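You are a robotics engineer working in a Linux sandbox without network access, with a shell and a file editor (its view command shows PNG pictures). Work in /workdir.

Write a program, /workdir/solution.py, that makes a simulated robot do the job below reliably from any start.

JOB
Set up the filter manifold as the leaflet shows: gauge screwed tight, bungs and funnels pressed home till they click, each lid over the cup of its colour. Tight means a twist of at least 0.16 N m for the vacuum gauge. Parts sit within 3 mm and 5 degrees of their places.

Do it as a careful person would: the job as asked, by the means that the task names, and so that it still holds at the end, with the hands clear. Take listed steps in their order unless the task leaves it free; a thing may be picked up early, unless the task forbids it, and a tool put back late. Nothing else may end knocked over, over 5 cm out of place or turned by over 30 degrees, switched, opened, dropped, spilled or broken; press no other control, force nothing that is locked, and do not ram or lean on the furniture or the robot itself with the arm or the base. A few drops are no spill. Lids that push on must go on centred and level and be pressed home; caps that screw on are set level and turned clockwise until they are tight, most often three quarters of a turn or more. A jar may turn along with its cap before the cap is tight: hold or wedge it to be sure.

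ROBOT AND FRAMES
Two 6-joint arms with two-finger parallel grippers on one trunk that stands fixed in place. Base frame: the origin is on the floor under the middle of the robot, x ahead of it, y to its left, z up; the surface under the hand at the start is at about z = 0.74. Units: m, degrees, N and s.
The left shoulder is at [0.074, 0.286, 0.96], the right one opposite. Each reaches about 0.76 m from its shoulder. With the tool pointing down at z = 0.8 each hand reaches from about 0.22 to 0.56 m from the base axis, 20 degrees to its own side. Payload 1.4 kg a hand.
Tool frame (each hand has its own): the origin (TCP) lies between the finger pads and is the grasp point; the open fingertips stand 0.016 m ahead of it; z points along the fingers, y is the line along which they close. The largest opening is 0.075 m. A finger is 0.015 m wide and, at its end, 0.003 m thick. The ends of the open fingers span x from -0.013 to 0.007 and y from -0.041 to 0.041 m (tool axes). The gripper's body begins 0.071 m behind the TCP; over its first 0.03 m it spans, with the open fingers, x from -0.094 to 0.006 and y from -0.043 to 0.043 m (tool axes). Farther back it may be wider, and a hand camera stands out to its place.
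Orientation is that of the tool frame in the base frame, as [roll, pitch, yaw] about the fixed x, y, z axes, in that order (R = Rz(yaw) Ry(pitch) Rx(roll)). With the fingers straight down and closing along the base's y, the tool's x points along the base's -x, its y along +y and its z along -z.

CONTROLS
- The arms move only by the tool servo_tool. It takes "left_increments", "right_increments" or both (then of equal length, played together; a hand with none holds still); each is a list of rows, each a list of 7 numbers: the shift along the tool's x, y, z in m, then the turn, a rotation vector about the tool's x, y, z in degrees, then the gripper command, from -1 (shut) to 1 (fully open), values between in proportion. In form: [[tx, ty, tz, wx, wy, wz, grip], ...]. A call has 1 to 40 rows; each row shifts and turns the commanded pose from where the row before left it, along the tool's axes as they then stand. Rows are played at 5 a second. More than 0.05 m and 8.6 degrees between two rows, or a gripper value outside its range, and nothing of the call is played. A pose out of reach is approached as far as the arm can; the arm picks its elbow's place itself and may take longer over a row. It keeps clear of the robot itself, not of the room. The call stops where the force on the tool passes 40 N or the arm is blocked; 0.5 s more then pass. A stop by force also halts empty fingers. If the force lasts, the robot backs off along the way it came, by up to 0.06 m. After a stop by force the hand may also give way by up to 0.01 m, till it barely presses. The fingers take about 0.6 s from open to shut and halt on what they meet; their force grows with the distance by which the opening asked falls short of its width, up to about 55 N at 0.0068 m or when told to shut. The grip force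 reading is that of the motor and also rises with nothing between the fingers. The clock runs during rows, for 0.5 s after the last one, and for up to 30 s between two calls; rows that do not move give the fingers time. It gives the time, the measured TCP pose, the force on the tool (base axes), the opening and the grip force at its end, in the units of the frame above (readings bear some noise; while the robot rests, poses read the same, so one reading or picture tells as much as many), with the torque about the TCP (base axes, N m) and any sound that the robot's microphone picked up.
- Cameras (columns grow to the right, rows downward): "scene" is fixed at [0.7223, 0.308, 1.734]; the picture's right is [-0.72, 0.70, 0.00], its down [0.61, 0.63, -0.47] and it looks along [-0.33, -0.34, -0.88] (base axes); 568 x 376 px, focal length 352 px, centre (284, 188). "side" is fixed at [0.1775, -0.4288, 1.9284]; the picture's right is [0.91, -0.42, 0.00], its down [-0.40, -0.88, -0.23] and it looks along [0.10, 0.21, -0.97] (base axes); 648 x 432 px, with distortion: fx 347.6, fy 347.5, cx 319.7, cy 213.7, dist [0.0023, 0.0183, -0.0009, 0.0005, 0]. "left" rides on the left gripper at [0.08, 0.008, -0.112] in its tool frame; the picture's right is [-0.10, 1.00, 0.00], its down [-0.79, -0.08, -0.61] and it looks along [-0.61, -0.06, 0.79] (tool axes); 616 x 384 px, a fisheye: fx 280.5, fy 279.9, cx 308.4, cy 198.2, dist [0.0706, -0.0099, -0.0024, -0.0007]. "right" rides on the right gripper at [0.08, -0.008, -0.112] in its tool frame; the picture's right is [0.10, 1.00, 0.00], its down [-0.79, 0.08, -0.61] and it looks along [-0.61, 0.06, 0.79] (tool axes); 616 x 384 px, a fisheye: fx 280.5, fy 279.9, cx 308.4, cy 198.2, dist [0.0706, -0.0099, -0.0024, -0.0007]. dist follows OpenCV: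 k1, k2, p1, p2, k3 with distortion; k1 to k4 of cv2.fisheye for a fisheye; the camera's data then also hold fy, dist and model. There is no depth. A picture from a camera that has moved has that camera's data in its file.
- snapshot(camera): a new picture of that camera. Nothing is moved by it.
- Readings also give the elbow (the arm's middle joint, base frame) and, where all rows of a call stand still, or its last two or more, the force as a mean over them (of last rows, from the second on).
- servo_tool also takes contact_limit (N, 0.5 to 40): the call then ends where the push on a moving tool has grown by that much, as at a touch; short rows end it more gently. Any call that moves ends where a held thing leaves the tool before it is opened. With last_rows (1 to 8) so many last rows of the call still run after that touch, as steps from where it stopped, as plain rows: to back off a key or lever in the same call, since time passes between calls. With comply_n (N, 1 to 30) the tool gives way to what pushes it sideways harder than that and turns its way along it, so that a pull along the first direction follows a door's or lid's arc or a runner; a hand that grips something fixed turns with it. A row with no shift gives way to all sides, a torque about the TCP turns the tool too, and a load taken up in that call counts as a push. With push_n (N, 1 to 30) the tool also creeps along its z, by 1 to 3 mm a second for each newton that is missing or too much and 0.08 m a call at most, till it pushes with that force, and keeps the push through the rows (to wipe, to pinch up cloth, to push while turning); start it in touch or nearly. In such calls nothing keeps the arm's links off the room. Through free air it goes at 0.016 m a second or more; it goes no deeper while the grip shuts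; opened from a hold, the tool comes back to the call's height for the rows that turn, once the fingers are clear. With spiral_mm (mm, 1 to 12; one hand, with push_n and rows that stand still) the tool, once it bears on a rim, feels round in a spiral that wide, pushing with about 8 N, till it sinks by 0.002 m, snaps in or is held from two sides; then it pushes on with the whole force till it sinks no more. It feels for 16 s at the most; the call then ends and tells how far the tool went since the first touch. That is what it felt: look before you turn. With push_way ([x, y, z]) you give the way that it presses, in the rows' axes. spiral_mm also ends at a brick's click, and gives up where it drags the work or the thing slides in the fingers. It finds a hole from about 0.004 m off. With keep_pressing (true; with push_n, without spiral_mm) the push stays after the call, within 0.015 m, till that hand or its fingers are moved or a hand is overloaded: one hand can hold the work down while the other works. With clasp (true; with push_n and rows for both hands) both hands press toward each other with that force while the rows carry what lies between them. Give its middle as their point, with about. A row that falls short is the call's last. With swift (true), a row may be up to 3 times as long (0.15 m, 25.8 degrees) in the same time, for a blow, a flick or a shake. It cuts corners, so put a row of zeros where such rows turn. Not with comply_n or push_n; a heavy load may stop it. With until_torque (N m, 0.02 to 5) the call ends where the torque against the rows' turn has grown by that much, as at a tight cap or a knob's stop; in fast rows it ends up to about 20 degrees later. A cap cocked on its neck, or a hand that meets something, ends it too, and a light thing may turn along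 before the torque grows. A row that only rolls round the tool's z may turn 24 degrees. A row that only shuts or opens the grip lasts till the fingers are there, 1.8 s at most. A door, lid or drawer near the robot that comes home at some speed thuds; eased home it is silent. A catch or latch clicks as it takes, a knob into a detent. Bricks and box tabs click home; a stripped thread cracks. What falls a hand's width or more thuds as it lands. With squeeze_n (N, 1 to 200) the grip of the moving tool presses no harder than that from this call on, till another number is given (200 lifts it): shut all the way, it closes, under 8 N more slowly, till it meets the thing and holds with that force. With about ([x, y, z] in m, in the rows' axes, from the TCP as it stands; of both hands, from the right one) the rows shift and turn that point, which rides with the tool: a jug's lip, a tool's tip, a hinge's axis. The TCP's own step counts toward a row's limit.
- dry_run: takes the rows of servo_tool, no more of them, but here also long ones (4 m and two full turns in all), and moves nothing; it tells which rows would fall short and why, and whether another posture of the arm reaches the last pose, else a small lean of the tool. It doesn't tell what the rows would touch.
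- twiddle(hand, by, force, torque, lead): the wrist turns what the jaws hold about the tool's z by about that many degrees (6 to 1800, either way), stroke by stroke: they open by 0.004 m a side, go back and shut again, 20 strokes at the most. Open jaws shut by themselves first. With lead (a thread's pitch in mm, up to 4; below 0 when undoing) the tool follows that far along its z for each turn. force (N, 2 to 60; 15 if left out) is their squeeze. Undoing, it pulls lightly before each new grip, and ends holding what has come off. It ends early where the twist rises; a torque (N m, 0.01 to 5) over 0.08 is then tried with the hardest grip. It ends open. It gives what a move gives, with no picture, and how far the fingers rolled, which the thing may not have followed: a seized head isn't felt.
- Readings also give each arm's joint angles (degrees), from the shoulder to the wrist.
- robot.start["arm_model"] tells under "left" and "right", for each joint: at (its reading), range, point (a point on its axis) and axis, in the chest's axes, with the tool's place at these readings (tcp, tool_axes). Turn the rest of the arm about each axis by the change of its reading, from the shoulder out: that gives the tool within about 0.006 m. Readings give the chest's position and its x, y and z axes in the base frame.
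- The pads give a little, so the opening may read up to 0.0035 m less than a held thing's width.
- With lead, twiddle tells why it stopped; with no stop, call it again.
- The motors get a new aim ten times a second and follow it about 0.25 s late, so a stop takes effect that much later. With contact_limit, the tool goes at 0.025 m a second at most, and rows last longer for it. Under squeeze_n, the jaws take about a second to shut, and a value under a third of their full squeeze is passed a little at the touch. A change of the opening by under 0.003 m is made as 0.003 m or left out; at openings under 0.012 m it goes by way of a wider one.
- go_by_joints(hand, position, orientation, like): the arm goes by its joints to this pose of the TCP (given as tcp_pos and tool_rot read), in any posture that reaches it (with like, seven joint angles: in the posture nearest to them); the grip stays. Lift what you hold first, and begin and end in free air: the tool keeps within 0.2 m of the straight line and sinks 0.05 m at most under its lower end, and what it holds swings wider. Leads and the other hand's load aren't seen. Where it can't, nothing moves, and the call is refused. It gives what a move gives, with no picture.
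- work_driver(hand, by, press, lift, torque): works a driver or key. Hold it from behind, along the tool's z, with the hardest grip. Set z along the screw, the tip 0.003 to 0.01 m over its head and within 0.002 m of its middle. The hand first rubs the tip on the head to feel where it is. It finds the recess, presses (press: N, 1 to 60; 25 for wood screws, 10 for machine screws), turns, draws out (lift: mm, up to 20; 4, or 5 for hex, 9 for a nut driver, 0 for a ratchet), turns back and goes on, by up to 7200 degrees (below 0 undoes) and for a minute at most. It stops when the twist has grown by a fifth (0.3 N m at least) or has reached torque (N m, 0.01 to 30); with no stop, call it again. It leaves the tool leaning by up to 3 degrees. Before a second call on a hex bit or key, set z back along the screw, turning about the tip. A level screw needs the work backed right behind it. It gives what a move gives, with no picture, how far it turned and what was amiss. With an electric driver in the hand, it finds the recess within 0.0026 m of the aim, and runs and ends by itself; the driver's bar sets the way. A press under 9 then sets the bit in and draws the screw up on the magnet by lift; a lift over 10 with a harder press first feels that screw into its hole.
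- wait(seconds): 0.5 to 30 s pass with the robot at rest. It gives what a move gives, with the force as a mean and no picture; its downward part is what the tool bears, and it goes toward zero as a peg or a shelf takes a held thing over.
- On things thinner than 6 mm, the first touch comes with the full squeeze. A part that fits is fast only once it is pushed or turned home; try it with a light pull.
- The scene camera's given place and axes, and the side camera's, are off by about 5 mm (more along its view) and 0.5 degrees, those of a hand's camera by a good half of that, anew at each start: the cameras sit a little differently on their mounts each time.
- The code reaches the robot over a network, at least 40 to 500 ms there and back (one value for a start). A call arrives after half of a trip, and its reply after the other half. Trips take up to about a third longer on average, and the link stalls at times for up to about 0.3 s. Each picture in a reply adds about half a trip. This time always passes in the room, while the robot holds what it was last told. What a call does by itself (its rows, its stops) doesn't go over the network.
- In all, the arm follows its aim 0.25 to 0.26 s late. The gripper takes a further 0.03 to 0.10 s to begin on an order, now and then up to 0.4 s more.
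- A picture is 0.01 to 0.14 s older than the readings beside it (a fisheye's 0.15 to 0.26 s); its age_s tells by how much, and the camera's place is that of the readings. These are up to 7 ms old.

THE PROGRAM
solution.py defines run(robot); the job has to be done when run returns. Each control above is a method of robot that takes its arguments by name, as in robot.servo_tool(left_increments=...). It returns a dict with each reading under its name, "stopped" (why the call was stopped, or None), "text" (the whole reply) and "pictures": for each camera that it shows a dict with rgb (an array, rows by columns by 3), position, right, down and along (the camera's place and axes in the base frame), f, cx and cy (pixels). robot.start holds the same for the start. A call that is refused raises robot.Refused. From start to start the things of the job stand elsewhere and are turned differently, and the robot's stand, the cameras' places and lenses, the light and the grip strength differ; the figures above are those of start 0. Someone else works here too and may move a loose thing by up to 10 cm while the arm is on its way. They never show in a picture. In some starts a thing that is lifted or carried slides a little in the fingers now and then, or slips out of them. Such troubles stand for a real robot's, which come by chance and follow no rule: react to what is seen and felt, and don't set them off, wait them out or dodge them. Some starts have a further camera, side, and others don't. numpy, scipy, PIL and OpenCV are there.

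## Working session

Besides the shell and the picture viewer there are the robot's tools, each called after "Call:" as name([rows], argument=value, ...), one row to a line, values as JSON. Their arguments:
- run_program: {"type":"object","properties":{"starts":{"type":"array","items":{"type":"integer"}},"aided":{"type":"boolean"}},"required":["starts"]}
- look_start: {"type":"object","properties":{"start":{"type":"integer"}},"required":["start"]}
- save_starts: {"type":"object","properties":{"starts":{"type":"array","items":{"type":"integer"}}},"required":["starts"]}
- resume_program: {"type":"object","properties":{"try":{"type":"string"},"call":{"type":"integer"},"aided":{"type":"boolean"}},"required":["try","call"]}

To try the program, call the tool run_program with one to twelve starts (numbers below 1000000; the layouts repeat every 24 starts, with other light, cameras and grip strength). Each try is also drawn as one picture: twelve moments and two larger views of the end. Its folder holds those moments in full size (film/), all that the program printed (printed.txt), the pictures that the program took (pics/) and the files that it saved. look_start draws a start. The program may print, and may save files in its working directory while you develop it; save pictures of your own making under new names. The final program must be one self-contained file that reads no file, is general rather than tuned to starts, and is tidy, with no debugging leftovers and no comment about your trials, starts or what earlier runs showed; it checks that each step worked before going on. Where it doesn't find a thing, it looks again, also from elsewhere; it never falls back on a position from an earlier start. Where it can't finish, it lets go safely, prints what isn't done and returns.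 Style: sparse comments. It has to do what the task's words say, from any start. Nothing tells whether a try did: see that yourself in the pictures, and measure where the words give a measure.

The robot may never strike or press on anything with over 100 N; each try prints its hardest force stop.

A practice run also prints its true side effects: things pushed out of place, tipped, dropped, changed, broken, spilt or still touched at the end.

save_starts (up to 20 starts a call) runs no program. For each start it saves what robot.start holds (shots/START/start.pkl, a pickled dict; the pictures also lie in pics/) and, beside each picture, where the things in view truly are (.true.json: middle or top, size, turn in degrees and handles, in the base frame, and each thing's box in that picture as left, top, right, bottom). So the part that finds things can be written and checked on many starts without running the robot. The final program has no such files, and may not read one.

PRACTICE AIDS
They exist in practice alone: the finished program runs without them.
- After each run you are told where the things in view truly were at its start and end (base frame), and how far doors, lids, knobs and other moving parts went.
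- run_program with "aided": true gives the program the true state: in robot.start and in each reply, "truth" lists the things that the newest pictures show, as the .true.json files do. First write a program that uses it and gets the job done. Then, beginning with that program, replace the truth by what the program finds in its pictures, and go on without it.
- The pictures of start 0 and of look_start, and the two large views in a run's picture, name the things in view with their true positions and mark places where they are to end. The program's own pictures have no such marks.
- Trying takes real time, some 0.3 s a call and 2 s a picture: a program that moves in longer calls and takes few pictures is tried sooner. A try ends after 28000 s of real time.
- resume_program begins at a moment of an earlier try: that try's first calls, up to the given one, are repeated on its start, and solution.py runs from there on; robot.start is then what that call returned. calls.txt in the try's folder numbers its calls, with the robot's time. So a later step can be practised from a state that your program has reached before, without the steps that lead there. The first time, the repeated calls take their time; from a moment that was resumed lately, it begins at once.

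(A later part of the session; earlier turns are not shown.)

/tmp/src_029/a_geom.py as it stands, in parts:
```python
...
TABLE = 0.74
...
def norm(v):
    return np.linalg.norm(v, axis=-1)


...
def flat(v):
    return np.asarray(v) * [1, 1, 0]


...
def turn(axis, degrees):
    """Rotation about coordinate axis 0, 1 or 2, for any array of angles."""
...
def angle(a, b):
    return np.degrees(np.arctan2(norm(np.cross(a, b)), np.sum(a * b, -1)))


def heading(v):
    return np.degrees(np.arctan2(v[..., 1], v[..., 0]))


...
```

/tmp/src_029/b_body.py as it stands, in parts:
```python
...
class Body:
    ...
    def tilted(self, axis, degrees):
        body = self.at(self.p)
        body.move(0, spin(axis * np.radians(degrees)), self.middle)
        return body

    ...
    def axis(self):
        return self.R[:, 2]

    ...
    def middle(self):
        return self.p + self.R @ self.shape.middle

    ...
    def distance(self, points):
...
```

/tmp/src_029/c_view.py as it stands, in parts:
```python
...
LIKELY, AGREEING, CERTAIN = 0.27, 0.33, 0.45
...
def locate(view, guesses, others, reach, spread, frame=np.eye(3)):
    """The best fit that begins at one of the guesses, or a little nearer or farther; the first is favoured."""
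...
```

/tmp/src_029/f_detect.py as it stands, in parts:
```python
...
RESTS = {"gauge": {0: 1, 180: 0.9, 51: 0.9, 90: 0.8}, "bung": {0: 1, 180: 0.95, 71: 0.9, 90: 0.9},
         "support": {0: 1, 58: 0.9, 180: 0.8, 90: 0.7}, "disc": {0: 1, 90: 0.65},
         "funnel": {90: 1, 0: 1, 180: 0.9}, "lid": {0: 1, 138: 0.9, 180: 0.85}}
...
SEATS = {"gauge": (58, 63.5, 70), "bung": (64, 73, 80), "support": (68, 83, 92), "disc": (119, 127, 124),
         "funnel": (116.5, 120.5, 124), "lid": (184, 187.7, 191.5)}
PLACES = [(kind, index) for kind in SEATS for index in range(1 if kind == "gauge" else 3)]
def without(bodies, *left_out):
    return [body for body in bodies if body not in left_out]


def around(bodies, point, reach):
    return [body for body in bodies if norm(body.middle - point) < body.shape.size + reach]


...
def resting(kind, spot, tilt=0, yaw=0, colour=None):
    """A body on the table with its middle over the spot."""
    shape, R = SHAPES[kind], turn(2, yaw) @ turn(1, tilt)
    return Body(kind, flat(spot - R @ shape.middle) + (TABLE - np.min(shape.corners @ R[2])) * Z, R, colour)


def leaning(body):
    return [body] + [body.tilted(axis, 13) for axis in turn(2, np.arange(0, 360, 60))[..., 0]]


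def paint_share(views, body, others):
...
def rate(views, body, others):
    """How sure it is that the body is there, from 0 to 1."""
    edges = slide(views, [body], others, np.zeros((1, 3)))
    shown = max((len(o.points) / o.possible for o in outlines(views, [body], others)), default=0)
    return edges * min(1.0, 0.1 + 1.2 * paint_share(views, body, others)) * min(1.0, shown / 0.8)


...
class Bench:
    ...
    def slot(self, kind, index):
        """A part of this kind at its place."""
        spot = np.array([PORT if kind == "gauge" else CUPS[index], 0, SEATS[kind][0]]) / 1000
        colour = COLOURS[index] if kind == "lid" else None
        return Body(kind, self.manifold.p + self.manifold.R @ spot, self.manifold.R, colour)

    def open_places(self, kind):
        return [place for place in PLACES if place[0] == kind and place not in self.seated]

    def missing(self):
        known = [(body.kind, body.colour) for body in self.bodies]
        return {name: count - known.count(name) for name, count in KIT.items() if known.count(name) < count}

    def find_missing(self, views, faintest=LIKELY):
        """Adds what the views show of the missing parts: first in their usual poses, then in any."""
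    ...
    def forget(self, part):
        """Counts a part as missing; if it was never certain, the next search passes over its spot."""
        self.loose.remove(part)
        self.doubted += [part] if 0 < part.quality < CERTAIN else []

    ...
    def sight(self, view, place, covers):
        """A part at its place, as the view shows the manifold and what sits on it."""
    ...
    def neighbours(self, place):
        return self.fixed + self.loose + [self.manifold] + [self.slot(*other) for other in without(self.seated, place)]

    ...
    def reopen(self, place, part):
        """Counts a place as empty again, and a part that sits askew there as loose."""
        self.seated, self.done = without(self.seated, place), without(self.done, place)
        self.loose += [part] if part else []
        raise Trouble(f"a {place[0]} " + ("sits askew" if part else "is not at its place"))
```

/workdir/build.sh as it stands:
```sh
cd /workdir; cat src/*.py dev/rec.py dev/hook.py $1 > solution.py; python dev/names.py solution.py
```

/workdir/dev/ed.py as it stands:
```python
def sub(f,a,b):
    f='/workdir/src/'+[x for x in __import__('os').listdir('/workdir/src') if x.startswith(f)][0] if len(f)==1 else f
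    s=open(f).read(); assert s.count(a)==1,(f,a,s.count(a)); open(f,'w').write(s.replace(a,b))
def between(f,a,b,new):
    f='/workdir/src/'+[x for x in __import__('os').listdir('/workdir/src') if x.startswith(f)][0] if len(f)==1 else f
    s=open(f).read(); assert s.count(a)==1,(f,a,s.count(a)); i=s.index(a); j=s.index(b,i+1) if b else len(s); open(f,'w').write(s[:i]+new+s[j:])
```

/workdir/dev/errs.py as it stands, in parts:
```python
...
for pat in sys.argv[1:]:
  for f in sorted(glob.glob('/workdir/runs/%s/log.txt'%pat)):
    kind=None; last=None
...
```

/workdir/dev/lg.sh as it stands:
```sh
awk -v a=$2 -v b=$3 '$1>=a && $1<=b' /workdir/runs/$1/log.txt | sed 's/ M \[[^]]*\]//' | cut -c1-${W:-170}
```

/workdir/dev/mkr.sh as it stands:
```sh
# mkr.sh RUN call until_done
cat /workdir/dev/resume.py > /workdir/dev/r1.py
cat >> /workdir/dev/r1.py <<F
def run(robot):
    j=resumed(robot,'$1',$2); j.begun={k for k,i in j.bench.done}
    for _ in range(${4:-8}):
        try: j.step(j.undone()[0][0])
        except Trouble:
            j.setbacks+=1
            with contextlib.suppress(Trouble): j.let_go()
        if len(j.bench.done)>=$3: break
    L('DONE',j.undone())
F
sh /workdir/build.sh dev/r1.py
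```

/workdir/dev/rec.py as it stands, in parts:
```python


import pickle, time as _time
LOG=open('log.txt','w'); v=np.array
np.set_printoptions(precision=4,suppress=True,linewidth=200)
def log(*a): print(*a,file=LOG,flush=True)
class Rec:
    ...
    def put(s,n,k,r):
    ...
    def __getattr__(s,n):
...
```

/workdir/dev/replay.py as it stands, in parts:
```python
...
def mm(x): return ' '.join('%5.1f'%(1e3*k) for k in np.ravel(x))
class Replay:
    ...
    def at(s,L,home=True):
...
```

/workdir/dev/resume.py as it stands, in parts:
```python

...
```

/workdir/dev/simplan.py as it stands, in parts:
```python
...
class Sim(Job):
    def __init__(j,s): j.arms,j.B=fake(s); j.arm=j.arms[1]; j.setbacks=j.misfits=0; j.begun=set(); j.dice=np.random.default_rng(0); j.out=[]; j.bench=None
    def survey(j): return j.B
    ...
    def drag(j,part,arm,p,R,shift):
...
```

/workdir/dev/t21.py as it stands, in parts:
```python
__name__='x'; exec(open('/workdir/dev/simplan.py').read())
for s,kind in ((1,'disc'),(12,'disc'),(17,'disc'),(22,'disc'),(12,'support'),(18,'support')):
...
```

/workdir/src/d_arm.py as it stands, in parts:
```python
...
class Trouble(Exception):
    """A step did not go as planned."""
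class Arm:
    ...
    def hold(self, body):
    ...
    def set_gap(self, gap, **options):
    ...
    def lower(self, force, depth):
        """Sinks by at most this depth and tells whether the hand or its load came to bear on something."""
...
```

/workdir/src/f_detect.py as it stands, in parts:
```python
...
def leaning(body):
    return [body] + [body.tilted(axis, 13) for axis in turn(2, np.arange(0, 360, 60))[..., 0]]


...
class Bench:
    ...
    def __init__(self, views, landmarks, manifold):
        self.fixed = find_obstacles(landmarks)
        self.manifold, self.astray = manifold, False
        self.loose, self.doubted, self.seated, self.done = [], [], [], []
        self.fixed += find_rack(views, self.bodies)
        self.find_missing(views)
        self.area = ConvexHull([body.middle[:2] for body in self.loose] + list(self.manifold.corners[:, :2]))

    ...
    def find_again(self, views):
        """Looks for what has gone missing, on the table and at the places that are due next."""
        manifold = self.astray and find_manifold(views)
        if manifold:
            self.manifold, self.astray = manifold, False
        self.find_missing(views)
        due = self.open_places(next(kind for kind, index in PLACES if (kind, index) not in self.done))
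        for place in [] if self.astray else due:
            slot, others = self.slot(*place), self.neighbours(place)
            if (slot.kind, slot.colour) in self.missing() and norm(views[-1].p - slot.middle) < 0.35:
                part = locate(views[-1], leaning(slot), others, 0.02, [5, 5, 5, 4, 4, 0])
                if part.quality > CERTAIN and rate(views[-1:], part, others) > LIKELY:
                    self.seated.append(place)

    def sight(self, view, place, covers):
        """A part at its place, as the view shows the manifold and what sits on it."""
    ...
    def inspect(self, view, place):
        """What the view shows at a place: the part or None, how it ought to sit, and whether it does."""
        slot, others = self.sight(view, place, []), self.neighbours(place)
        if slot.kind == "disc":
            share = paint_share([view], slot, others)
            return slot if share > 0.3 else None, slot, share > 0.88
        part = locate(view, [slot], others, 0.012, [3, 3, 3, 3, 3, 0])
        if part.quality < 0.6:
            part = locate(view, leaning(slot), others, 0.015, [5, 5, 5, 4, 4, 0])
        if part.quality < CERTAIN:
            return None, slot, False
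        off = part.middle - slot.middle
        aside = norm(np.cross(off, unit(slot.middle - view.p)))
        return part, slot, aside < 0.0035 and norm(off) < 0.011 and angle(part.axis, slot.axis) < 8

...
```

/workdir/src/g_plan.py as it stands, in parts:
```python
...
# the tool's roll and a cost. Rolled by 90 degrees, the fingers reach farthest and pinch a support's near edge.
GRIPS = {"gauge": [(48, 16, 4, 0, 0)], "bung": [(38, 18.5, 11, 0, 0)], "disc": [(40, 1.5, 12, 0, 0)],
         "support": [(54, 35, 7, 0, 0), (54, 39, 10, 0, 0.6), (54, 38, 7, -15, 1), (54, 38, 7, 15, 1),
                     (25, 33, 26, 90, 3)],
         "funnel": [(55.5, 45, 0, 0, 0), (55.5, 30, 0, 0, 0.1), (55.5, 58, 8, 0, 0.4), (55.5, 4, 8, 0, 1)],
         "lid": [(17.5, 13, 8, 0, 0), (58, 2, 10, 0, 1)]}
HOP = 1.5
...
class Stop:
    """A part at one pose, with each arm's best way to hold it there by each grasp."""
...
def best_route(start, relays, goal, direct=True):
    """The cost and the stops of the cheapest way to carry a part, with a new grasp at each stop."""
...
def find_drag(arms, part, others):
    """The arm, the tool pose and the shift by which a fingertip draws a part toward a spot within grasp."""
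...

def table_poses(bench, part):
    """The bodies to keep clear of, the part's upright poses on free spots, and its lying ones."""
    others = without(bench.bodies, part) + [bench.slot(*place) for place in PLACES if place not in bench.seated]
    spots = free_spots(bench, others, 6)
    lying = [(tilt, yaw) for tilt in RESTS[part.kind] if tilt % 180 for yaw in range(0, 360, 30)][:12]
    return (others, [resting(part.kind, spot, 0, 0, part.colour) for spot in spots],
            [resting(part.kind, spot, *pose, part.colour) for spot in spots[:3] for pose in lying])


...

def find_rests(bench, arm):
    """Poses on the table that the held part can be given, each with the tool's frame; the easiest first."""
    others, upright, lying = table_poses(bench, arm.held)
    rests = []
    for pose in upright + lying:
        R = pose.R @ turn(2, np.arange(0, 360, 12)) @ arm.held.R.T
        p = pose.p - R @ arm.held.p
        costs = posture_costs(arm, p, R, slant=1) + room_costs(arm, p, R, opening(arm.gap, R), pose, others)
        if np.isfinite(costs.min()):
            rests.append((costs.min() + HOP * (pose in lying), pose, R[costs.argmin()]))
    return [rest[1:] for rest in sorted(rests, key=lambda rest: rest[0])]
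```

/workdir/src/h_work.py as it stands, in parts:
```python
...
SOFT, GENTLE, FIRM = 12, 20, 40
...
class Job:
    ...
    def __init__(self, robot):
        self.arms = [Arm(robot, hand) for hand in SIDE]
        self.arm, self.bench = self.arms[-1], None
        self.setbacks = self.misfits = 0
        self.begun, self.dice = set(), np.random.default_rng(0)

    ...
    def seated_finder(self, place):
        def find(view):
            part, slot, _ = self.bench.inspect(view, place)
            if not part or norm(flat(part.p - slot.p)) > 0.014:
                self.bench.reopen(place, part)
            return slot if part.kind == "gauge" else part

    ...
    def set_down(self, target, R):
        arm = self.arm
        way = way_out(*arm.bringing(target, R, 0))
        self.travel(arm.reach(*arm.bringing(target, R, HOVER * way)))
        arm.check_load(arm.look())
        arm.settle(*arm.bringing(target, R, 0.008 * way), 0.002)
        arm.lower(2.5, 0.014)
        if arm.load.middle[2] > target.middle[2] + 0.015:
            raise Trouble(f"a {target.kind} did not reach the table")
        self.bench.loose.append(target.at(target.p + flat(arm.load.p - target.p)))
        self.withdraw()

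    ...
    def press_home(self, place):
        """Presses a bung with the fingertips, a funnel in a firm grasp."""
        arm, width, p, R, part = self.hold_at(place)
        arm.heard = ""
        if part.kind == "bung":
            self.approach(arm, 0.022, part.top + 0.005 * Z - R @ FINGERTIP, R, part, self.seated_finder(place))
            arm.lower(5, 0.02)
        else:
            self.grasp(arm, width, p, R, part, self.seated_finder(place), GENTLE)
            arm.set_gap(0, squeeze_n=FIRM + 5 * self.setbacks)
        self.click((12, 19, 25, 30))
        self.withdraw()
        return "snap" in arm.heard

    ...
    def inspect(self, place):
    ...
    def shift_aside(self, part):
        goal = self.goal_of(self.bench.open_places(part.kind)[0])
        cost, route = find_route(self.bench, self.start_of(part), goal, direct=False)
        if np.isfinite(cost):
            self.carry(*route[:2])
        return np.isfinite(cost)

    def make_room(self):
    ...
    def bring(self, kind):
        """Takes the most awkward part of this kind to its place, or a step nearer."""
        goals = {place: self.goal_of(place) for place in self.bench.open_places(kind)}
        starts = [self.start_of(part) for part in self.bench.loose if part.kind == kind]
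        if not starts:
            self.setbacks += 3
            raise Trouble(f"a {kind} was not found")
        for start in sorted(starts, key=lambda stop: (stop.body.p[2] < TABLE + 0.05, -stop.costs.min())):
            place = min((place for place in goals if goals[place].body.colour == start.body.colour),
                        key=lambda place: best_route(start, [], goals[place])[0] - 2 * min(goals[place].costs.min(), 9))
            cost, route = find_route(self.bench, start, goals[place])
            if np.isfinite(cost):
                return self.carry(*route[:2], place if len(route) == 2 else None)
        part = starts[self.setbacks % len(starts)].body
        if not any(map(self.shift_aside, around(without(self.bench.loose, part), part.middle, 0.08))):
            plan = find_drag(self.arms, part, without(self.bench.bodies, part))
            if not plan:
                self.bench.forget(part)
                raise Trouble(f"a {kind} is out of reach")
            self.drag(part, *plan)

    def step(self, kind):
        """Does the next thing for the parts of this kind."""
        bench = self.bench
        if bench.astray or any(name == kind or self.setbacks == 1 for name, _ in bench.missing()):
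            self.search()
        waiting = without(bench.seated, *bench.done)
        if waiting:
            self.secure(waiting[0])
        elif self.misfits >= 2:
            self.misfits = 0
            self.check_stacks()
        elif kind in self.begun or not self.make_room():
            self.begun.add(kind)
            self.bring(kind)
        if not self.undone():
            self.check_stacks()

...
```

```bash
cd /workdir/dev && export OMP_NUM_THREADS=1 OPENBLAS_NUM_THREADS=1 && python - <<'E'
from ed import *
sub('g','(55.5, 4, 8, 0, 1)','(55.5, 4, 0, 0, 1)')
between('g','def table_poses(','def find_rests(','''def table_poses(bench, part, tilt, count):
    """The part at this tilt on so many free spots, and the bodies to keep clear of."""
    others = without(bench.bodies, part) + [bench.slot(*place) for place in PLACES if place not in bench.seated]
    return [(resting(part.kind, spot, tilt, yaw, part.colour), others)
            for spot in free_spots(bench, others, count) for yaw in range(0, 360, 30 if tilt % 180 else 360)]


def relay_poses(bench, part):
    """Where a part is set down for a new grasp: upright, or else lying."""
    lying = [tilt for tilt in RESTS[part.kind] if tilt % 180]
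    return table_poses(bench, part, 0, 6), table_poses(bench, part, lying[0], 3)


def find_route(bench, start, goal, direct=True):
    """The direct way if it is easy, else one by way of the table."""
    relays = []
    cost, route = best_route(start, relays, goal, direct)
    for enough, poses in zip((2 * HOP + 0.3, 3 * HOP + 1), relay_poses(bench, start.body)):
        if cost > enough:
            relays += [Stop(start.arms, *pose) for pose in poses]
            cost, route = best_route(start, relays, goal, direct)
    return cost, route


def find_turn(bench, start):
    """A stop on the table with an overturned part as near to upright as one grasp can bring it."""
    for tilt in range(15, 181, 15) if np.isfinite(start.costs.min()) else ():
        stops = [Stop(start.arms, *pose) for pose in table_poses(bench, start.body, tilt, 2)]
        costs = [np.min(start.costs + stop.costs) for stop in stops]
        if np.isfinite(costs).any():
            return stops[np.argmin(costs)]
    return None


''')
between('g','''    others, upright, lying = table_poses(bench, arm.held)''','        R = pose.R','''    rests = []
    for pose, others in sum(relay_poses(bench, arm.held), []):
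''')
sub('g','costs.min() + HOP * (pose in lying)','costs.min() + HOP * (1 - pose.axis[2])')
between('h','        part = starts[self.setbacks % len(starts)].body','    def step(','''        self.free_up(starts[self.setbacks % len(starts)])

    def free_up(self, start):
        """Helps a part that has no way to its place: moves a neighbour, turns it over or draws it nearer."""
        bench, part = self.bench, start.body
        if any(map(self.shift_aside, around(without(bench.loose, part), part.middle, 0.08))):
            return
        if stop := find_turn(bench, start):
            self.carry(start, stop)
            bench.loose.pop()
        elif plan := find_drag(self.arms, part, without(bench.bodies, part)):
            self.drag(part, *plan)
        else:
            bench.forget(part)
            raise Trouble(f"a {part.kind} is out of reach")

''')
sub('f','''    return [body] + [body.tilted(axis, 13) for axis in turn(2, np.arange(0, 360, 60))[..., 0]]''',
'''    return [body] + [body.tilted(turn(2, yaw)[:, 0], 27 if yaw % 60 else 13) for yaw in range(0, 360, 30)]''')
sub('f','''        self.find_missing(views)
        due = ''','''        due = ''')
sub('f','''                    self.seated.append(place)
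''','''                    self.seated.append(place)
        self.find_missing(views)
''')
sub('h','''norm(flat(part.p - slot.p)) > 0.014:''','''norm(flat(part.p - slot.p)) > 0.014 or angle(part.axis, Z) > 16:''')
sub('h','''            arm.set_gap(0, squeeze_n=FIRM + 5 * self.setbacks)
''','''            if "thud" in arm.heard:
                # What has fallen may be the disc, which a funnel that is home would shut out.
                arm.hold(part)
                self.misfits = 2
                self.bench.reopen(place, None)
            arm.set_gap(0, squeeze_n=FIRM + 5 * self.setbacks)
''')
sub('h','arm.lower(2.5, 0.014)','arm.lower(2.5, 0.04)')
E
cd .. && sh build.sh && cd dev && cat > fallen.py <<'E'
from simplan import *
TIP={'support':((25,0),(80,58),(112,90),(181,180)),'bung':((40,0),(85,71),(112,90),(181,180)),'lid':((72,0),(170,138),(181,180)),'gauge':((20,0),(72,51),(112,90),(181,180)),'funnel':((35,0),(140,90),(181,180)),'disc':((76,0),(104,90),(181,0))}
class S2(Sim):
    def carry(j,a,b,place=None): Sim.carry(j,a,b,place); j.lastb=b.body
    def search(j):
        if j.bench.missing() and getattr(j,'lastb',None):
            b=j.lastb; j.lastb=None; t=angle(b.axis,Z); j.bench.loose.append(resting(b.kind,b.middle,next(r for lim,r in TIP[b.kind] if t<lim),heading(b.axis),b.colour))
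rng=np.random.default_rng(int(sys.argv[1]))
for spec in sys.argv[3:]:
  kind,tilt=spec.split(':'); tilt=int(tilt)
  for _ in range(int(sys.argv[2])):
    s=int(rng.integers(24)); j=S2(s); B=j.bench=j.B; order=list(SEATS); j.begun=set(order)
    last=(kind,0 if kind=='gauge' else int(rng.integers(3)))
    B.seated=[p for p in PLACES if order.index(p[0])<=order.index(kind) and p!=last]; B.done=list(B.seated)
    B.loose=[b for b in B.loose if order.index(b.kind)>order.index(kind)]
    while True:
        b=resting(kind,np.array([rng.uniform(.24,.68),rng.uniform(-.65,.25),TABLE]),tilt,rng.uniform(0,360),B.slot(*last).colour)
        if all(o.distance(b.corners).min()>.002 and o.distance(b.middle)>.02 for o in B.bodies): break
    B.loose.append(b); t=time.time()
    for k in range(8):
        try: j.step(kind)
        except Trouble as e: j.out.append(str(e)); break
        if last in B.seated or time.time()-t>100: break
    print('OK  ' if last in B.seated else 'FAIL',spec,s,(b.middle[:2]*1e3).round(),'%.0f'%(1e3*B.manifold.distance(b.middle)),'%.0fs'%(time.time()-t),*j.out,flush=True)
E
(timeout 560 python fallen.py 1 6 support:180 lid:138 support:90 > /tmp/f1.txt 2>&1 & timeout 560 python fallen.py 2 6 bung:180 funnel:180 lid:180 gauge:180 > /tmp/f2.txt 2>&1; wait); cat /tmp/f1.txt /tmp/f2.txt
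```

```text
undefined: []
attrs? ['suppress']
unused: []
long: []
OK   support:180 11 [ 377. -269.] 66 29s lid:r0>0_0=0.0 sup:r48>42_90=1.5 sup:l54>36_0=1.4
OK   support:180 6 [ 482. -625.] 302 23s sup:r36>55_90=2.3 sup:l36>54=1.7
OK   support:180 20 [ 440. -529.] 105 22s sup:r36>54_90=1.9 sup:l17>20_58=0.3
OK   support:180 21 [355.  25.] 85 19s lid:r6>6_0=0.0 lid:r6>6_0=0.0 sup:l48>42_90=1.5
OK   support:180 11 [672. 215.] 354 20s sup:l48>42_90=3.0 sup:r12>44_58=1.1
OK   support:180 7 [ 362. -505.] 135 32s dis:r0>0_0=0.0 sup:r36>54_90=1.7 sup:r13>38_58=0.5
OK   lid:138 10 [291. -89.] 128 10s lid:r49>45_45=3.2
OK   lid:138 8 [ 644. -614.] 291 8s lid:r41>36_138=2.5 lid:l54>84=6.7
OK   lid:138 20 [267. -73.] 113 7s lid:l15>12_138=1.3 lid:l42>96=4.1
OK   lid:138 5 [354. 106.] 108 6s lid:r52>45_45=4.2
OK   lid:138 16 [ 571. -517.] 114 6s lid:r16>16_138=2.2 lid:l42>96=4.7
OK   lid:138 1 [ 324. -577.] 198 5s lid:r0>0_138=1.0 lid:l42>96=4.7
OK   support:90 16 [243. -69.] 157 0s sup:r49>42=1.7
OK   support:90 9 [ 364. -456.] 156 0s
OK   support:90 20 [348.  42.] 102 3s sup:r22>14_58=3.7
OK   support:90 20 [268.  93.] 153 1s sup:l36>54_0=1.0
OK   support:90 3 [379. -28.] 91 0s
OK   support:90 13 [ 243. -414.] 151 4s sup:r6>40_58=2.4
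FAIL bung:180 20 [371.  83.] 144 30s fun:l0>0_90=0.0 fun:l36>54_0=0.9 fun:l0>0_0=0.0 bun:l6>55_120=4.1 fun:l0>0_0=0.0 fun:l0>0_0=0.0 fun:l0>0_0=0.0 fun:l0>0_0=0.0
FAIL bung:180 8 [ 561. -481.] 154 6s sup:r6>6_0=0.0 a bung is out of reach
FAIL bung:180 13 [ 529. -144.] 39 33s fun:l48>42_0=0.9 bun:r6>55_120=4.2 fun:r0>0_0=0.0 bun:l6>55_120=4.2 fun:l0>0_0=0.0 fun:l0>0_0=0.0 fun:l0>0_0=0.0 fun:l0>0_0=0.0
FAIL bung:180 17 [ 322. -339.] 96 80s bun:r6>55_120=4.2 bun:r6>55_120=4.2 bun:r6>55_120=4.2 bun:r6>55_120=4.2 bun:r6>55_120=4.2 bun:r6>55_120=4.2 bun:r6>55_120=4.2 bun:r6>55_120=4.2
FAIL bung:180 16 [ 581. -364.] 73 32s dis:r6>6_0=0.1 bun:r6>55_120=4.2 bun:l6>55_120=4.2 fun:l30>60_0=1.5 fun:r49>42_0=1.8 fun:r0>0_0=0.0 fun:r0>0_0=0.0 fun:r0>0_0=0.0
FAIL bung:180 5 [329. 146.] 149 49s lid:r6>6_0=0.0 bun:l6>55_120=4.3 bun:l6>55_120=4.3 bun:l6>55_120=4.3 bun:l6>55_120=4.3 bun:l6>55_120=4.3 bun:l6>55_120=4.3 bun:l6>55_120=4.3
OK   funnel:180 11 [ 524. -284.] 48 16s fun:r12>48_120=2.3 fun:r36>54=1.9
OK   funnel:180 18 [ 619. -256.] 91 3s fun:r54>36_90=2.2 fun:r42>48=1.6
OK   funnel:180 10 [ 284. -615.] 312 3s fun:r42>48_90=1.2
OK   funnel:180 13 [635. 102.] 191 2s fun:l42>48_90=1.3
OK   funnel:180 16 [501.  39.] 100 3s fun:l48>42_90=1.3
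OK   funnel:180 8 [ 316. -487.] 150 3s fun:r42>48_90=1.2
OK   lid:180 3 [249. 100.] 164 5s lid:r24>18_138=1.3 lid:r42>96=4.6
OK   lid:180 6 [652.  25.] 116 15s lid:l48>43_90=2.7 lid:r49>45_45=3.2
OK   lid:180 21 [463. 218.] 279 4s lid:l30>14_138=1.5 lid:l42>96=4.7
OK   lid:180 2 [ 484. -612.] 299 6s lid:r24>18_138=1.2 lid:r54>84=6.6
OK   lid:180 11 [ 585. -638.] 131 13s lid:r42>48_90=2.7 lid:r42>51_45=2.4
OK   lid:180 11 [ 604. -551.] 77 4s lid:r30>12_138=1.2 lid:r54>84=5.2
FAIL gauge:180 12 [ 436. -363.] 63 2s a gauge is out of reach
FAIL gauge:180 23 [ 243. -517.] 253 5s sup:r0>0_0=0.0 a gauge is out of reach
FAIL gauge:180 18 [640. 216.] 232 6s lid:l30>30_0=0.5 fun:l42>48_0=1.6 a gauge is out of reach
FAIL gauge:180 10 [ 332. -143.] 87 23s dis:r18>18_0=0.2 sup:r0>0_0=0.0 sup:r0>0_0=0.0 sup:r0>0_0=0.0 sup:r0>0_0=0.0 sup:r0>0_0=0.0 sup:r0>0_0=0.0 sup:r0>0_0=0.0
FAIL gauge:180 16 [ 321. -239.] 120 5s sup:r0>0_0=0.0 a gauge is out of reach
FAIL gauge:180 1 [263. 229.] 244 3s a gauge is out of reach
```

```bash
cd /workdir/dev && export OMP_NUM_THREADS=1 OPENBLAS_NUM_THREADS=1 && python - <<'E'
from ed import *
sub('g','''GRIPS = {"gauge": [(48, 16, 4, 0, 0)], "bung": [(38, 18.5, 11, 0, 0)], "disc": [(40, 1.5, 12, 0, 0)],
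''','''GRIPS = {"gauge": [(48, 16, 4, 0, 0), (48, 17, 9, 0, 1)],
         "bung": [(38, 18.5, 11, 0, 0), (27, 1, 11, 0, 1)],
''')
sub('g','''         "funnel": [(55.5, 45''','''         "disc": [(40, 1.5, 12, 0, 0)],
         "funnel": [(55.5, 45''')
sub('h','''        if any(map(self.shift_aside, around(without(bench.loose, part), part.middle, 0.08))):
            return
''','''        if any(map(self.shift_aside, around(without(bench.loose, part, *self.shifted), part.middle, 0.08))):
            return
''')
sub('h','''            self.carry(*route[:2])
        return''','''            self.carry(*route[:2])
            self.shifted.append(self.bench.loose[-1])
        return''')
sub('h','self.begun, self.dice = set(), np.random.default_rng(0)','self.begun, self.shifted, self.dice = set(), [], np.random.default_rng(0)')
sub('h','''            self.setbacks = self.misfits = 0
            for _''','''            self.setbacks, self.misfits, self.shifted = 0, 0, []
            for _''')
sub('/workdir/dev/simplan.py','j.begun=set();','j.begun=set(); j.shifted=[];')
E
(timeout 560 python fallen.py 1 6 gauge:180 gauge:51 disc:90 > /tmp/f1.txt 2>&1 & timeout 560 python fallen.py 2 6 bung:180 bung:71 support:58 > /tmp/f2.txt 2>&1; wait); cat /tmp/f1.txt /tmp/f2.txt
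```

```text
OK   gauge:180 11 [ 377. -269.] 66 12s lid:r0>0_0=0.0 gau:r48>42_90=2.2 gau:r24>66=1.8
FAIL gauge:180 12 [ 572. -166.] 23 5s bun:r30>30_0=0.4 a gauge is out of reach
OK   gauge:180 10 [ 373. -242.] 31 14s sup:r6>6_0=0.0 gau:r48>42_90=2.2
OK   gauge:180 18 [ 478. -401.] 24 20s dis:r0>0_0=0.0 gau:r48>29_105=2.2 gau:r24>66=1.7
OK   gauge:180 7 [ 467. -546.] 175 19s dis:r0>0_0=0.0 gau:r36>54_90=3.1 gau:l17>27_51=0.5
OK   gauge:180 23 [267. -73.] 81 12s gau:r36>54_90=3.0 gau:r33>66=3.2
OK   gauge:51 5 [354. 106.] 108 0s
OK   gauge:51 14 [465.  28.] 298 0s
OK   gauge:51 13 [541.  58.] 153 1s gau:l9>42_0=0.5
OK   gauge:51 19 [ 593. -478.] 91 0s
OK   gauge:51 5 [619. 139.] 342 0s
OK   gauge:51 20 [ 361. -644.] 220 0s
OK   disc:90 6 [ 608. -396.] 94 0s dis:r38>54=1.9
OK   disc:90 16 [594. 217.] 279 0s dis:l27>78=2.6
OK   disc:90 1 [ 634. -270.] 85 3s DRAG:dis:36 dis:r17>12_90=0.4
OK   disc:90 21 [268.  93.] 166 0s
OK   disc:90 3 [ 414. -645.] 371 0s
OK   disc:90 13 [622. -81.] 134 0s dis:r27>78=2.6
OK   bung:180 20 [371.  83.] 144 11s fun:l0>0_90=0.0 bun:l42>48_90=2.2
OK   bung:180 8 [ 561. -481.] 154 14s sup:r6>6_0=0.0 bun:r54>38_90=4.9 bun:r38>54=3.4
OK   bung:180 13 [ 529. -144.] 39 9s fun:l48>42_0=0.9 bun:l48>42_90=2.2
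OK   bung:180 17 [ 322. -339.] 96 8s bun:r42>48_90=2.2
OK   bung:180 16 [ 581. -364.] 73 8s dis:r6>6_0=0.1 bun:r42>48_90=3.2
OK   bung:180 5 [329. 146.] 149 11s lid:r6>6_0=0.0 bun:l42>48_90=2.2 bun:r22>72=2.4
OK   bung:71 11 [ 524. -284.] 53 2s bun:r7>7_71=0.1
OK   bung:71 18 [ 619. -256.] 91 1s bun:r24>78=3.9
OK   bung:71 10 [ 605. -202.] 120 0s
OK   bung:71 15 [257. -18.] 192 2s bun:r19>19_71=0.3
OK   bung:71 6 [ 607. -303.] 70 2s bun:r30>19_71=0.7
OK   bung:71 18 [ 577. -284.] 62 0s
OK   support:58 23 [ 320. -107.] 61 0s
OK   support:58 2 [ 607. -561.] 252 0s
OK   support:58 12 [463. 218.] 177 0s
OK   support:58 2 [ 484. -612.] 299 0s
OK   support:58 11 [ 585. -638.] 131 0s
OK   support:58 11 [ 604. -551.] 77 3s sup:r28>26_58=0.4
```

```bash
cd /workdir/dev && export OMP_NUM_THREADS=1 OPENBLAS_NUM_THREADS=1 && cat > empt.py <<'E'
from replay import *
import collections
r=Replay('031_start97')
for n in (153,155,214,222):
    a,w,B=r.at(n,False); t=time.time(); b,s,ok=B.inspect(w,('bung',0)); print(n,b and (mm(b.middle-s.middle),angle(b.axis,Z).round(),b.quality,rate([w],b,B.neighbours(('bung',0)))),time.time()-t)
res=collections.defaultdict(list)
for run in sys.argv[1:]:
    r=Replay(run); prev=0
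    for i,L in enumerate(r.looks[:-1]):
        if len(r.looks[i+1]['done'])>len(L['done']) and not L['held']:
            a,w,B=r.at(L,False); kind,idx=L['seated'][-1]; order=list(SEATS)
            if kind=='lid': continue
            place=(order[order.index(kind)+1],idx if kind!='gauge' else 2)
            if place[0]=='disc': place=next((p for p in B.open_places('support')),None)
            if not place: continue
            try: slot=B.sight(w,place,[])
            except Trouble: continue
            o=B.neighbours(place); b=locate(w,leaning(slot),o,.015,[5,5,5,4,4,0]); res[place[0]].append((round(float(b.quality),2),round(float(rate([w],b,o)),2)))
for k in res: print(k,sorted(res[k])[::-1])
E
python empt.py 031_start96 031_start98 031_start99 031_start100 031_start101 031_start102
```

```text
153 ('  1.8  -2.2   7.4', np.float64(25.0), np.float64(0.9320388349514563), np.float64(0.5514523766618485)) 1.1726794242858887
155 ('  2.1  -2.2   7.6', np.float64(25.0), np.float64(0.8645833333333334), np.float64(0.5292080636068568)) 1.0122711658477783
214 None 0.9994628429412842
222 ('  5.8  -8.9   8.1', np.float64(9.0), np.float64(0.48214285714285715), np.float64(0.35175626915868985)) 1.0977916717529297
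bung [(0.61, 0.04), (0.51, 0.02), (0.51, 0.01), (0.5, 0.01), (0.5, 0.01), (0.48, 0.02)]
support [(0.31, 0.02), (0.3, 0.02), (0.29, 0.08), (0.29, 0.03), (0.29, 0.03), (0.28, 0.03), (0.28, 0.03), (0.28, 0.02), (0.27, 0.02), (0.26, 0.03), (0.25, 0.03), (0.25, 0.02), (0.24, 0.05), (0.24, 0.02), (0.23, 0.02), (0.23, 0.02), (0.22, 0.01), (0.22, 0.01), (0.17, 0.01), (0.15, 0.01)]
funnel [(0.48, 0.03), (0.47, 0.03), (0.45, 0.03), (0.44, 0.02), (0.42, 0.02), (0.41, 0.03), (0.4, 0.02), (0.39, 0.03), (0.39, 0.03), (0.37, 0.02), (0.37, 0.02), (0.36, 0.02), (0.36, 0.02), (0.35, 0.02), (0.34, 0.03), (0.34, 0.02), (0.32, 0.02), (0.28, 0.02)]
lid [(0.5, 0.02), (0.49, 0.02), (0.49, 0.02), (0.46, 0.03), (0.43, 0.02), (0.42, 0.02), (0.42, 0.02), (0.38, 0.03), (0.38, 0.02), (0.37, 0.03), (0.36, 0.03), (0.36, 0.03), (0.36, 0.03), (0.36, 0.02), (0.35, 0.03), (0.32, 0.02)]
```

```bash
cd /workdir/dev && export OMP_NUM_THREADS=1 OPENBLAS_NUM_THREADS=1 && cat > pres.py <<'E'
from replay import *
import collections
res=collections.defaultdict(list)
for run in sys.argv[1:]:
    r=Replay(run); ns={int(l.split()[0]):eval(l[l.index('('):l.index(')')+1]) for l in open('/workdir/runs/%s/log.txt'%run) if 'inspect' in l.lower() and 'True' in l}
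    for L in r.looks:
        place=ns.get(L['n'])
        if place and place[0]!='disc':
            a,w,B=r.at(L,False)
            try: b,s,ok=B.inspect(w,place)
            except Trouble: continue
            if b: res[place[0]].append((round(float(paint_share([w],b,B.neighbours(place))),2),round(float(b.quality),2)))
for k in res: print(k,len(res[k]),sorted(res[k])[:7],sorted(res[k],key=lambda x:x[1])[:5])
E
(python pres.py 031_start96 031_start98 031_start99 031_start100 031_start101 031_start102 029_start66 029_start73 029_start74 029_start76 > /tmp/f1.txt & python pres.py 031_start97 031_start10{3,4,5,6,7} 029_start{77,78,79,81} > /tmp/f2.txt; wait); cat /tmp/f1.txt /tmp/f2.txt
```

```text
gauge 30 [(0.57, 0.83), (0.63, 0.91), (0.64, 0.76), (0.65, 0.84), (0.67, 0.79), (0.71, 0.76), (0.71, 0.8)] [(0.71, 0.76), (0.64, 0.76), (0.67, 0.79), (0.71, 0.8), (0.71, 0.81)]
support 30 [(0.74, 0.71), (0.83, 0.7), (0.83, 0.72), (0.86, 0.68), (0.86, 0.7), (0.86, 0.81), (0.86, 0.85)] [(0.97, 0.64), (0.94, 0.66), (0.94, 0.67), (0.89, 0.68), (0.86, 0.68)]
funnel 81 [(0.0, 0.8), (0.0, 0.84), (0.0, 0.85), (0.0, 0.85), (0.0, 0.86), (0.0, 0.87), (0.0, 0.88)] [(0.26, 0.71), (0.47, 0.73), (0.57, 0.74), (0.59, 0.74), (0.49, 0.74)]
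lid 60 [(1.0, 0.63), (1.0, 0.64), (1.0, 0.7), (1.0, 0.7), (1.0, 0.72), (1.0, 0.72), (1.0, 0.73)] [(1.0, 0.63), (1.0, 0.64), (1.0, 0.7), (1.0, 0.7), (1.0, 0.72)]
bung 18 [(0.89, 0.78), (0.89, 0.87), (0.89, 0.96), (0.92, 0.82), (0.92, 0.83), (0.92, 0.87), (0.92, 0.88)] [(0.97, 0.76), (0.89, 0.78), (0.97, 0.78), (0.92, 0.82), (0.92, 0.83)]
gauge 30 [(0.57, 0.82), (0.63, 0.89), (0.7, 0.84), (0.71, 0.82), (0.71, 0.83), (0.71, 0.84), (0.71, 0.87)] [(0.79, 0.78), (0.79, 0.8), (0.72, 0.82), (0.57, 0.82), (0.71, 0.82)]
bung 16 [(0.86, 0.77), (0.89, 0.8), (0.89, 0.88), (0.91, 0.87), (0.92, 0.76), (0.92, 0.78), (0.92, 0.79)] [(0.92, 0.76), (0.86, 0.77), (0.92, 0.78), (0.92, 0.79), (0.89, 0.8)]
support 29 [(0.77, 0.69), (0.8, 0.73), (0.83, 0.74), (0.86, 0.7), (0.86, 0.73), (0.89, 0.69), (0.89, 0.71)] [(0.92, 0.66), (0.91, 0.68), (0.94, 0.68), (0.77, 0.69), (0.89, 0.69)]
funnel 69 [(0.0, 0.75), (0.0, 0.82), (0.0, 0.83), (0.0, 0.85), (0.0, 0.86), (0.0, 0.87), (0.0, 0.88)] [(0.57, 0.6), (0.41, 0.67), (0.29, 0.72), (0.0, 0.75), (0.42, 0.76)]
lid 48 [(1.0, 0.62), (1.0, 0.68), (1.0, 0.69), (1.0, 0.71), (1.0, 0.72), (1.0, 0.72), (1.0, 0.74)] [(1.0, 0.62), (1.0, 0.68), (1.0, 0.69), (1.0, 0.71), (1.0, 0.72)]
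```

```bash
cd /workdir/dev && export OMP_NUM_THREADS=1 OPENBLAS_NUM_THREADS=1 && python - <<'E'
from ed import *
sub('f','''        if part.quality < CERTAIN:
            return None, slot, False''','''        if part.quality < (CERTAIN if paint_share([view], part, others) > 0.2 else 0.7):
            return None, slot, False''')
E
(python simplan.py $(seq 0 11) > /tmp/f1.txt 2>&1 & python simplan.py $(seq 12 23) > /tmp/f2.txt 2>&1; wait); cat /tmp/f1.txt /tmp/f2.txt | cut -c1-220; sh mkr.sh 031_start103 330 7 8
```

```text
0 10s fun:r22>18_90=0.5 fun:l48>42_0=0.8
1 11s DRAG:dis:50 dis:r48>48=1.8 fun:l30>60=2.0 fun:r30>60=2.1 lid:l30>30_0=0.4
2 10s bun:r24>24=2.3 fun:l24>24_90=0.2 fun:r36>54=1.8 ('support', 0, array([ 602., -438.]))
3 4s
4 5s sup:r48>48=1.7 fun:r18>72=1.6 fun:r32>60=2.2 fun:r24>66=2.1
5 12s sup:r60>2_58=2.6 fun:l49>48_90=2.1 fun:r27>66=1.6 ('support', 0, array([ 572., -683.])) ('support', 0, array([ 741., -483.]))
6 11s fun:r18>18_90=0.4 fun:l32>30_90=0.6 fun:r24>66=2.2
7 10s fun:r43>48_0=1.7 fun:l22>18_90=0.4 fun:r24>66=2.0
8 4s fun:l6>84=2.8
9 12s fun:l13>84=2.9 fun:l18>18_90=0.2 fun:l12>12_90=0.1 fun:r42>48_0=0.9 lid:l36>36_0=0.5
10 6s fun:l12>90=3.7
11 15s fun:r24>66=2.0 DRAG:fun:50 fun:l43>42_90=1.0 fun:r18>72=2.1
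12 14s sup:r66>8_58=6.6 DRAG:dis:47 DRAG:dis:50 fun:l22>72=2.4 fun:l42>48_0=1.1 lid:l18>18_0=0.1
13 5s fun:r24>66=2.0 fun:r22>72=2.2
14 4s fun:r17>78=2.8 fun:l42>48=1.6
15 4s sup:r48>48=1.8 fun:r17>78=2.4
16 6s fun:r30>60=1.9 fun:l24>66=2.0 fun:r43>48_0=1.3
17 9s DRAG:dis:50 fun:l24>66=2.1 fun:l12>78=2.4
18 12s sup:r66>13_58=6.6 sup:r54>54=3.9 dis:r48>48=1.7 fun:l48>42_0=1.0 fun:l12>90=3.4 lid:l30>30_0=0.4
19 7s sup:r60>60_0=2.3 dis:r42>42=2.1 fun:l33>24_90=1.3
20 7s dis:r48>48=1.6 fun:l24>66=2.0 fun:r24>66=2.0 fun:r18>72=2.2 lid:l36>36_0=0.7
21 8s sup:r20>20_58=0.2 fun:r32>60=2.8 fun:l13>84=2.9 fun:r52>42=2.0
22 13s sup:r34>32_58=0.5 DRAG:dis:31 DRAG:dis:80 fun:r6>84=2.0
23 5s sup:r48>48=1.6 dis:r42>42=2.1 fun:l12>78=2.3 lid:l24>24_0=0.2
undefined: []
attrs? ['suppress']
unused: []
long: []
```

Call:
resume_program(try="031_start103", call=330, aided=true)

```text
start 103: the program ran to its end; ended at 762 s after 95 calls; force stops 0; side effects: none; picture: runs/032_start103/film.png
truly, at the start (base frame, m): vacuum manifold middle [0.49, -0.191, 0.78], turned -90.0 degrees; filter support middle [0.319, -0.321, 0.768], turned 87.0 degrees; porous disc middle [0.598, -0.289, 0.745], turned -73.0 degrees; red funnel lid middle [0.298, -0.027, 0.754], turned 57.0 degrees; filter support middle [0.349, -0.474, 0.768], turned -128.0 degrees; porous disc middle [0.42, -0.577, 0.745], turned 65.0 degrees; green funnel lid middle [0.414, 0.053, 0.754], turned 43.0 degrees; filter support middle [0.554, -0.634, 0.768], turned 3.0 degrees; porous disc middle [0.404, -0.661, 0.745], turned 79.0 degrees; blue funnel lid middle [0.329, 0.231, 0.754], turned 124.0 degrees; rubber bung middle [0.413, 0.159, 0.754], turned 54.0 degrees; filter funnel middle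 [0.628, -0.179, 0.768], turned -3.0 degrees; rubber bung middle [0.286, -0.173, 0.754], turned 177.0 degrees; filter funnel middle [0.627, 0.178, 0.768], turned -136.0 degrees; rubber bung middle [0.485, 0.189, 0.754], turned -13.0 degrees; filter funnel middle [0.308, 0.079, 0.768], turned 178.0 degrees
truly, at the end (base frame, m): vacuum manifold middle [0.49, -0.191, 0.78], turned -90.0 degrees; filter support middle [0.49, -0.24, 0.836], turned 26.0 degrees; porous disc middle [0.598, -0.289, 0.745], turned -73.0 degrees; red funnel lid middle [0.298, -0.027, 0.754], turned 57.0 degrees; filter support middle [0.49, -0.15, 0.836], turned -91.0 degrees; porous disc middle [0.42, -0.577, 0.745], turned 65.0 degrees; green funnel lid middle [0.414, 0.053, 0.754], turned 43.0 degrees; filter support middle [0.49, -0.06, 0.836], turned 64.0 degrees; porous disc middle [0.404, -0.661, 0.745], turned 79.0 degrees; blue funnel lid middle [0.329, 0.231, 0.754], turned 124.0 degrees; rubber bung middle [0.49, -0.24, 0.818], turned 19.0 degrees; filter funnel middle [0.285, -0.15, 0.777], turned 135.0 degrees; rubber bung middle [0.49, -0.15, 0.818], turned 129.0 degrees; filter funnel middle [0.627, 0.178, 0.768], turned -136.0 degrees; rubber bung middle [0.49, -0.06, 0.818], turned -38.0 degrees; filter funnel middle [0.308, 0.079, 0.768], turned 178.0 degrees
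```

```bash
cd /workdir/dev && W=190 sh lg.sh 032_start103 0 200 | grep -v "refit\|press"; cd ..; sh build.sh; cat > dev/ok.py <<'E'
E
```

```text
2 583 CARRY right  funnel at 329.0 -236.1 777.5 tilt 0 pitch 0 roll 1 cost 0.0 ->  funnel at 280.0 -148.0 777.5 tilt 0 pitch 0 roll -1 cost 0.0 grip (55.5, 45, 0, 0, 0) cpu 7
9 597   shut p 328.7 -235.3 803.6 F [-0.7, -0.1, 2.0] gap 54.4 
19 611 CARRY right  support at 410.3 -263.2 768.0 tilt 180 pitch 36 roll 107 cost 0.8 ->  support at 388.0 -160.0 767.0 tilt 90 pitch 54 roll -33 cost 1.2 grip (54, 35, 7, 0, 0) cpu 29
28 646   shut p 408.6 -263.6 759.4 F [-1.1, 1.5, 2.9] gap 52.9 
37 663 SEARCH {('support', None): 1}
41 668  found  support at 388.2 -151.3 767.0 tilt 90 {}
41 668 CARRY left  support at 388.2 -151.3 767.0 tilt 90 pitch 38 roll -70 cost 1.1 ->  support at 424.0 176.0 759.5 tilt 58 pitch 2 roll 45 cost 0.0 grip (54, 35, 7, 0, 0) cpu 39
50 694   shut p 398.0 -133.3 774.9 F [0.4, 0.1, 0.8] gap 52.4 
60 713 CARRY right  support at 422.4 176.7 759.5 tilt 58 pitch 28 roll 23 cost 0.2 -> ('support', 2) pitch 30 roll 62 cost 0.3 grip (54, 35, 7, 0, 0) cpu 40
71 731   shut p 408.5 165.8 772.6 F [1.4, 3.2, 0.5] gap 52.6 
75 738   sight -1.4 2.6 1.0 q 0.79 ERR -0.8 -0.2 1.8 tilt 2
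77 740   sight 0.3 -0.4 1.1 q 0.78 ERR -0.5 -0.2 2.4 tilt 0
81 745   settle 4 left 0.7 0.6 0.7
85 749   sight 0.8 -0.8 1.7 q 0.77 ERR -0.6 0.6 2.3 tilt 0
92 759   withdraw p 485.9 -237.3 857.6 F [-2.3, 0.0, 4.1] gap 52.6 
95 762   inspect ('support', 2) True -0.5 0.2 -1.7 tilt 3.0 q 0.86 true ERR -0.2 0.5 0.5 tilt 0
95 762 DONE [('disc', 0), ('disc', 1), ('disc', 2), ('funnel', 0), ('funnel', 1), ('funnel', 2), ('lid', 0), ('lid', 1), ('lid', 2)]
undefined: []
attrs? ['suppress']
unused: []
long: []
```

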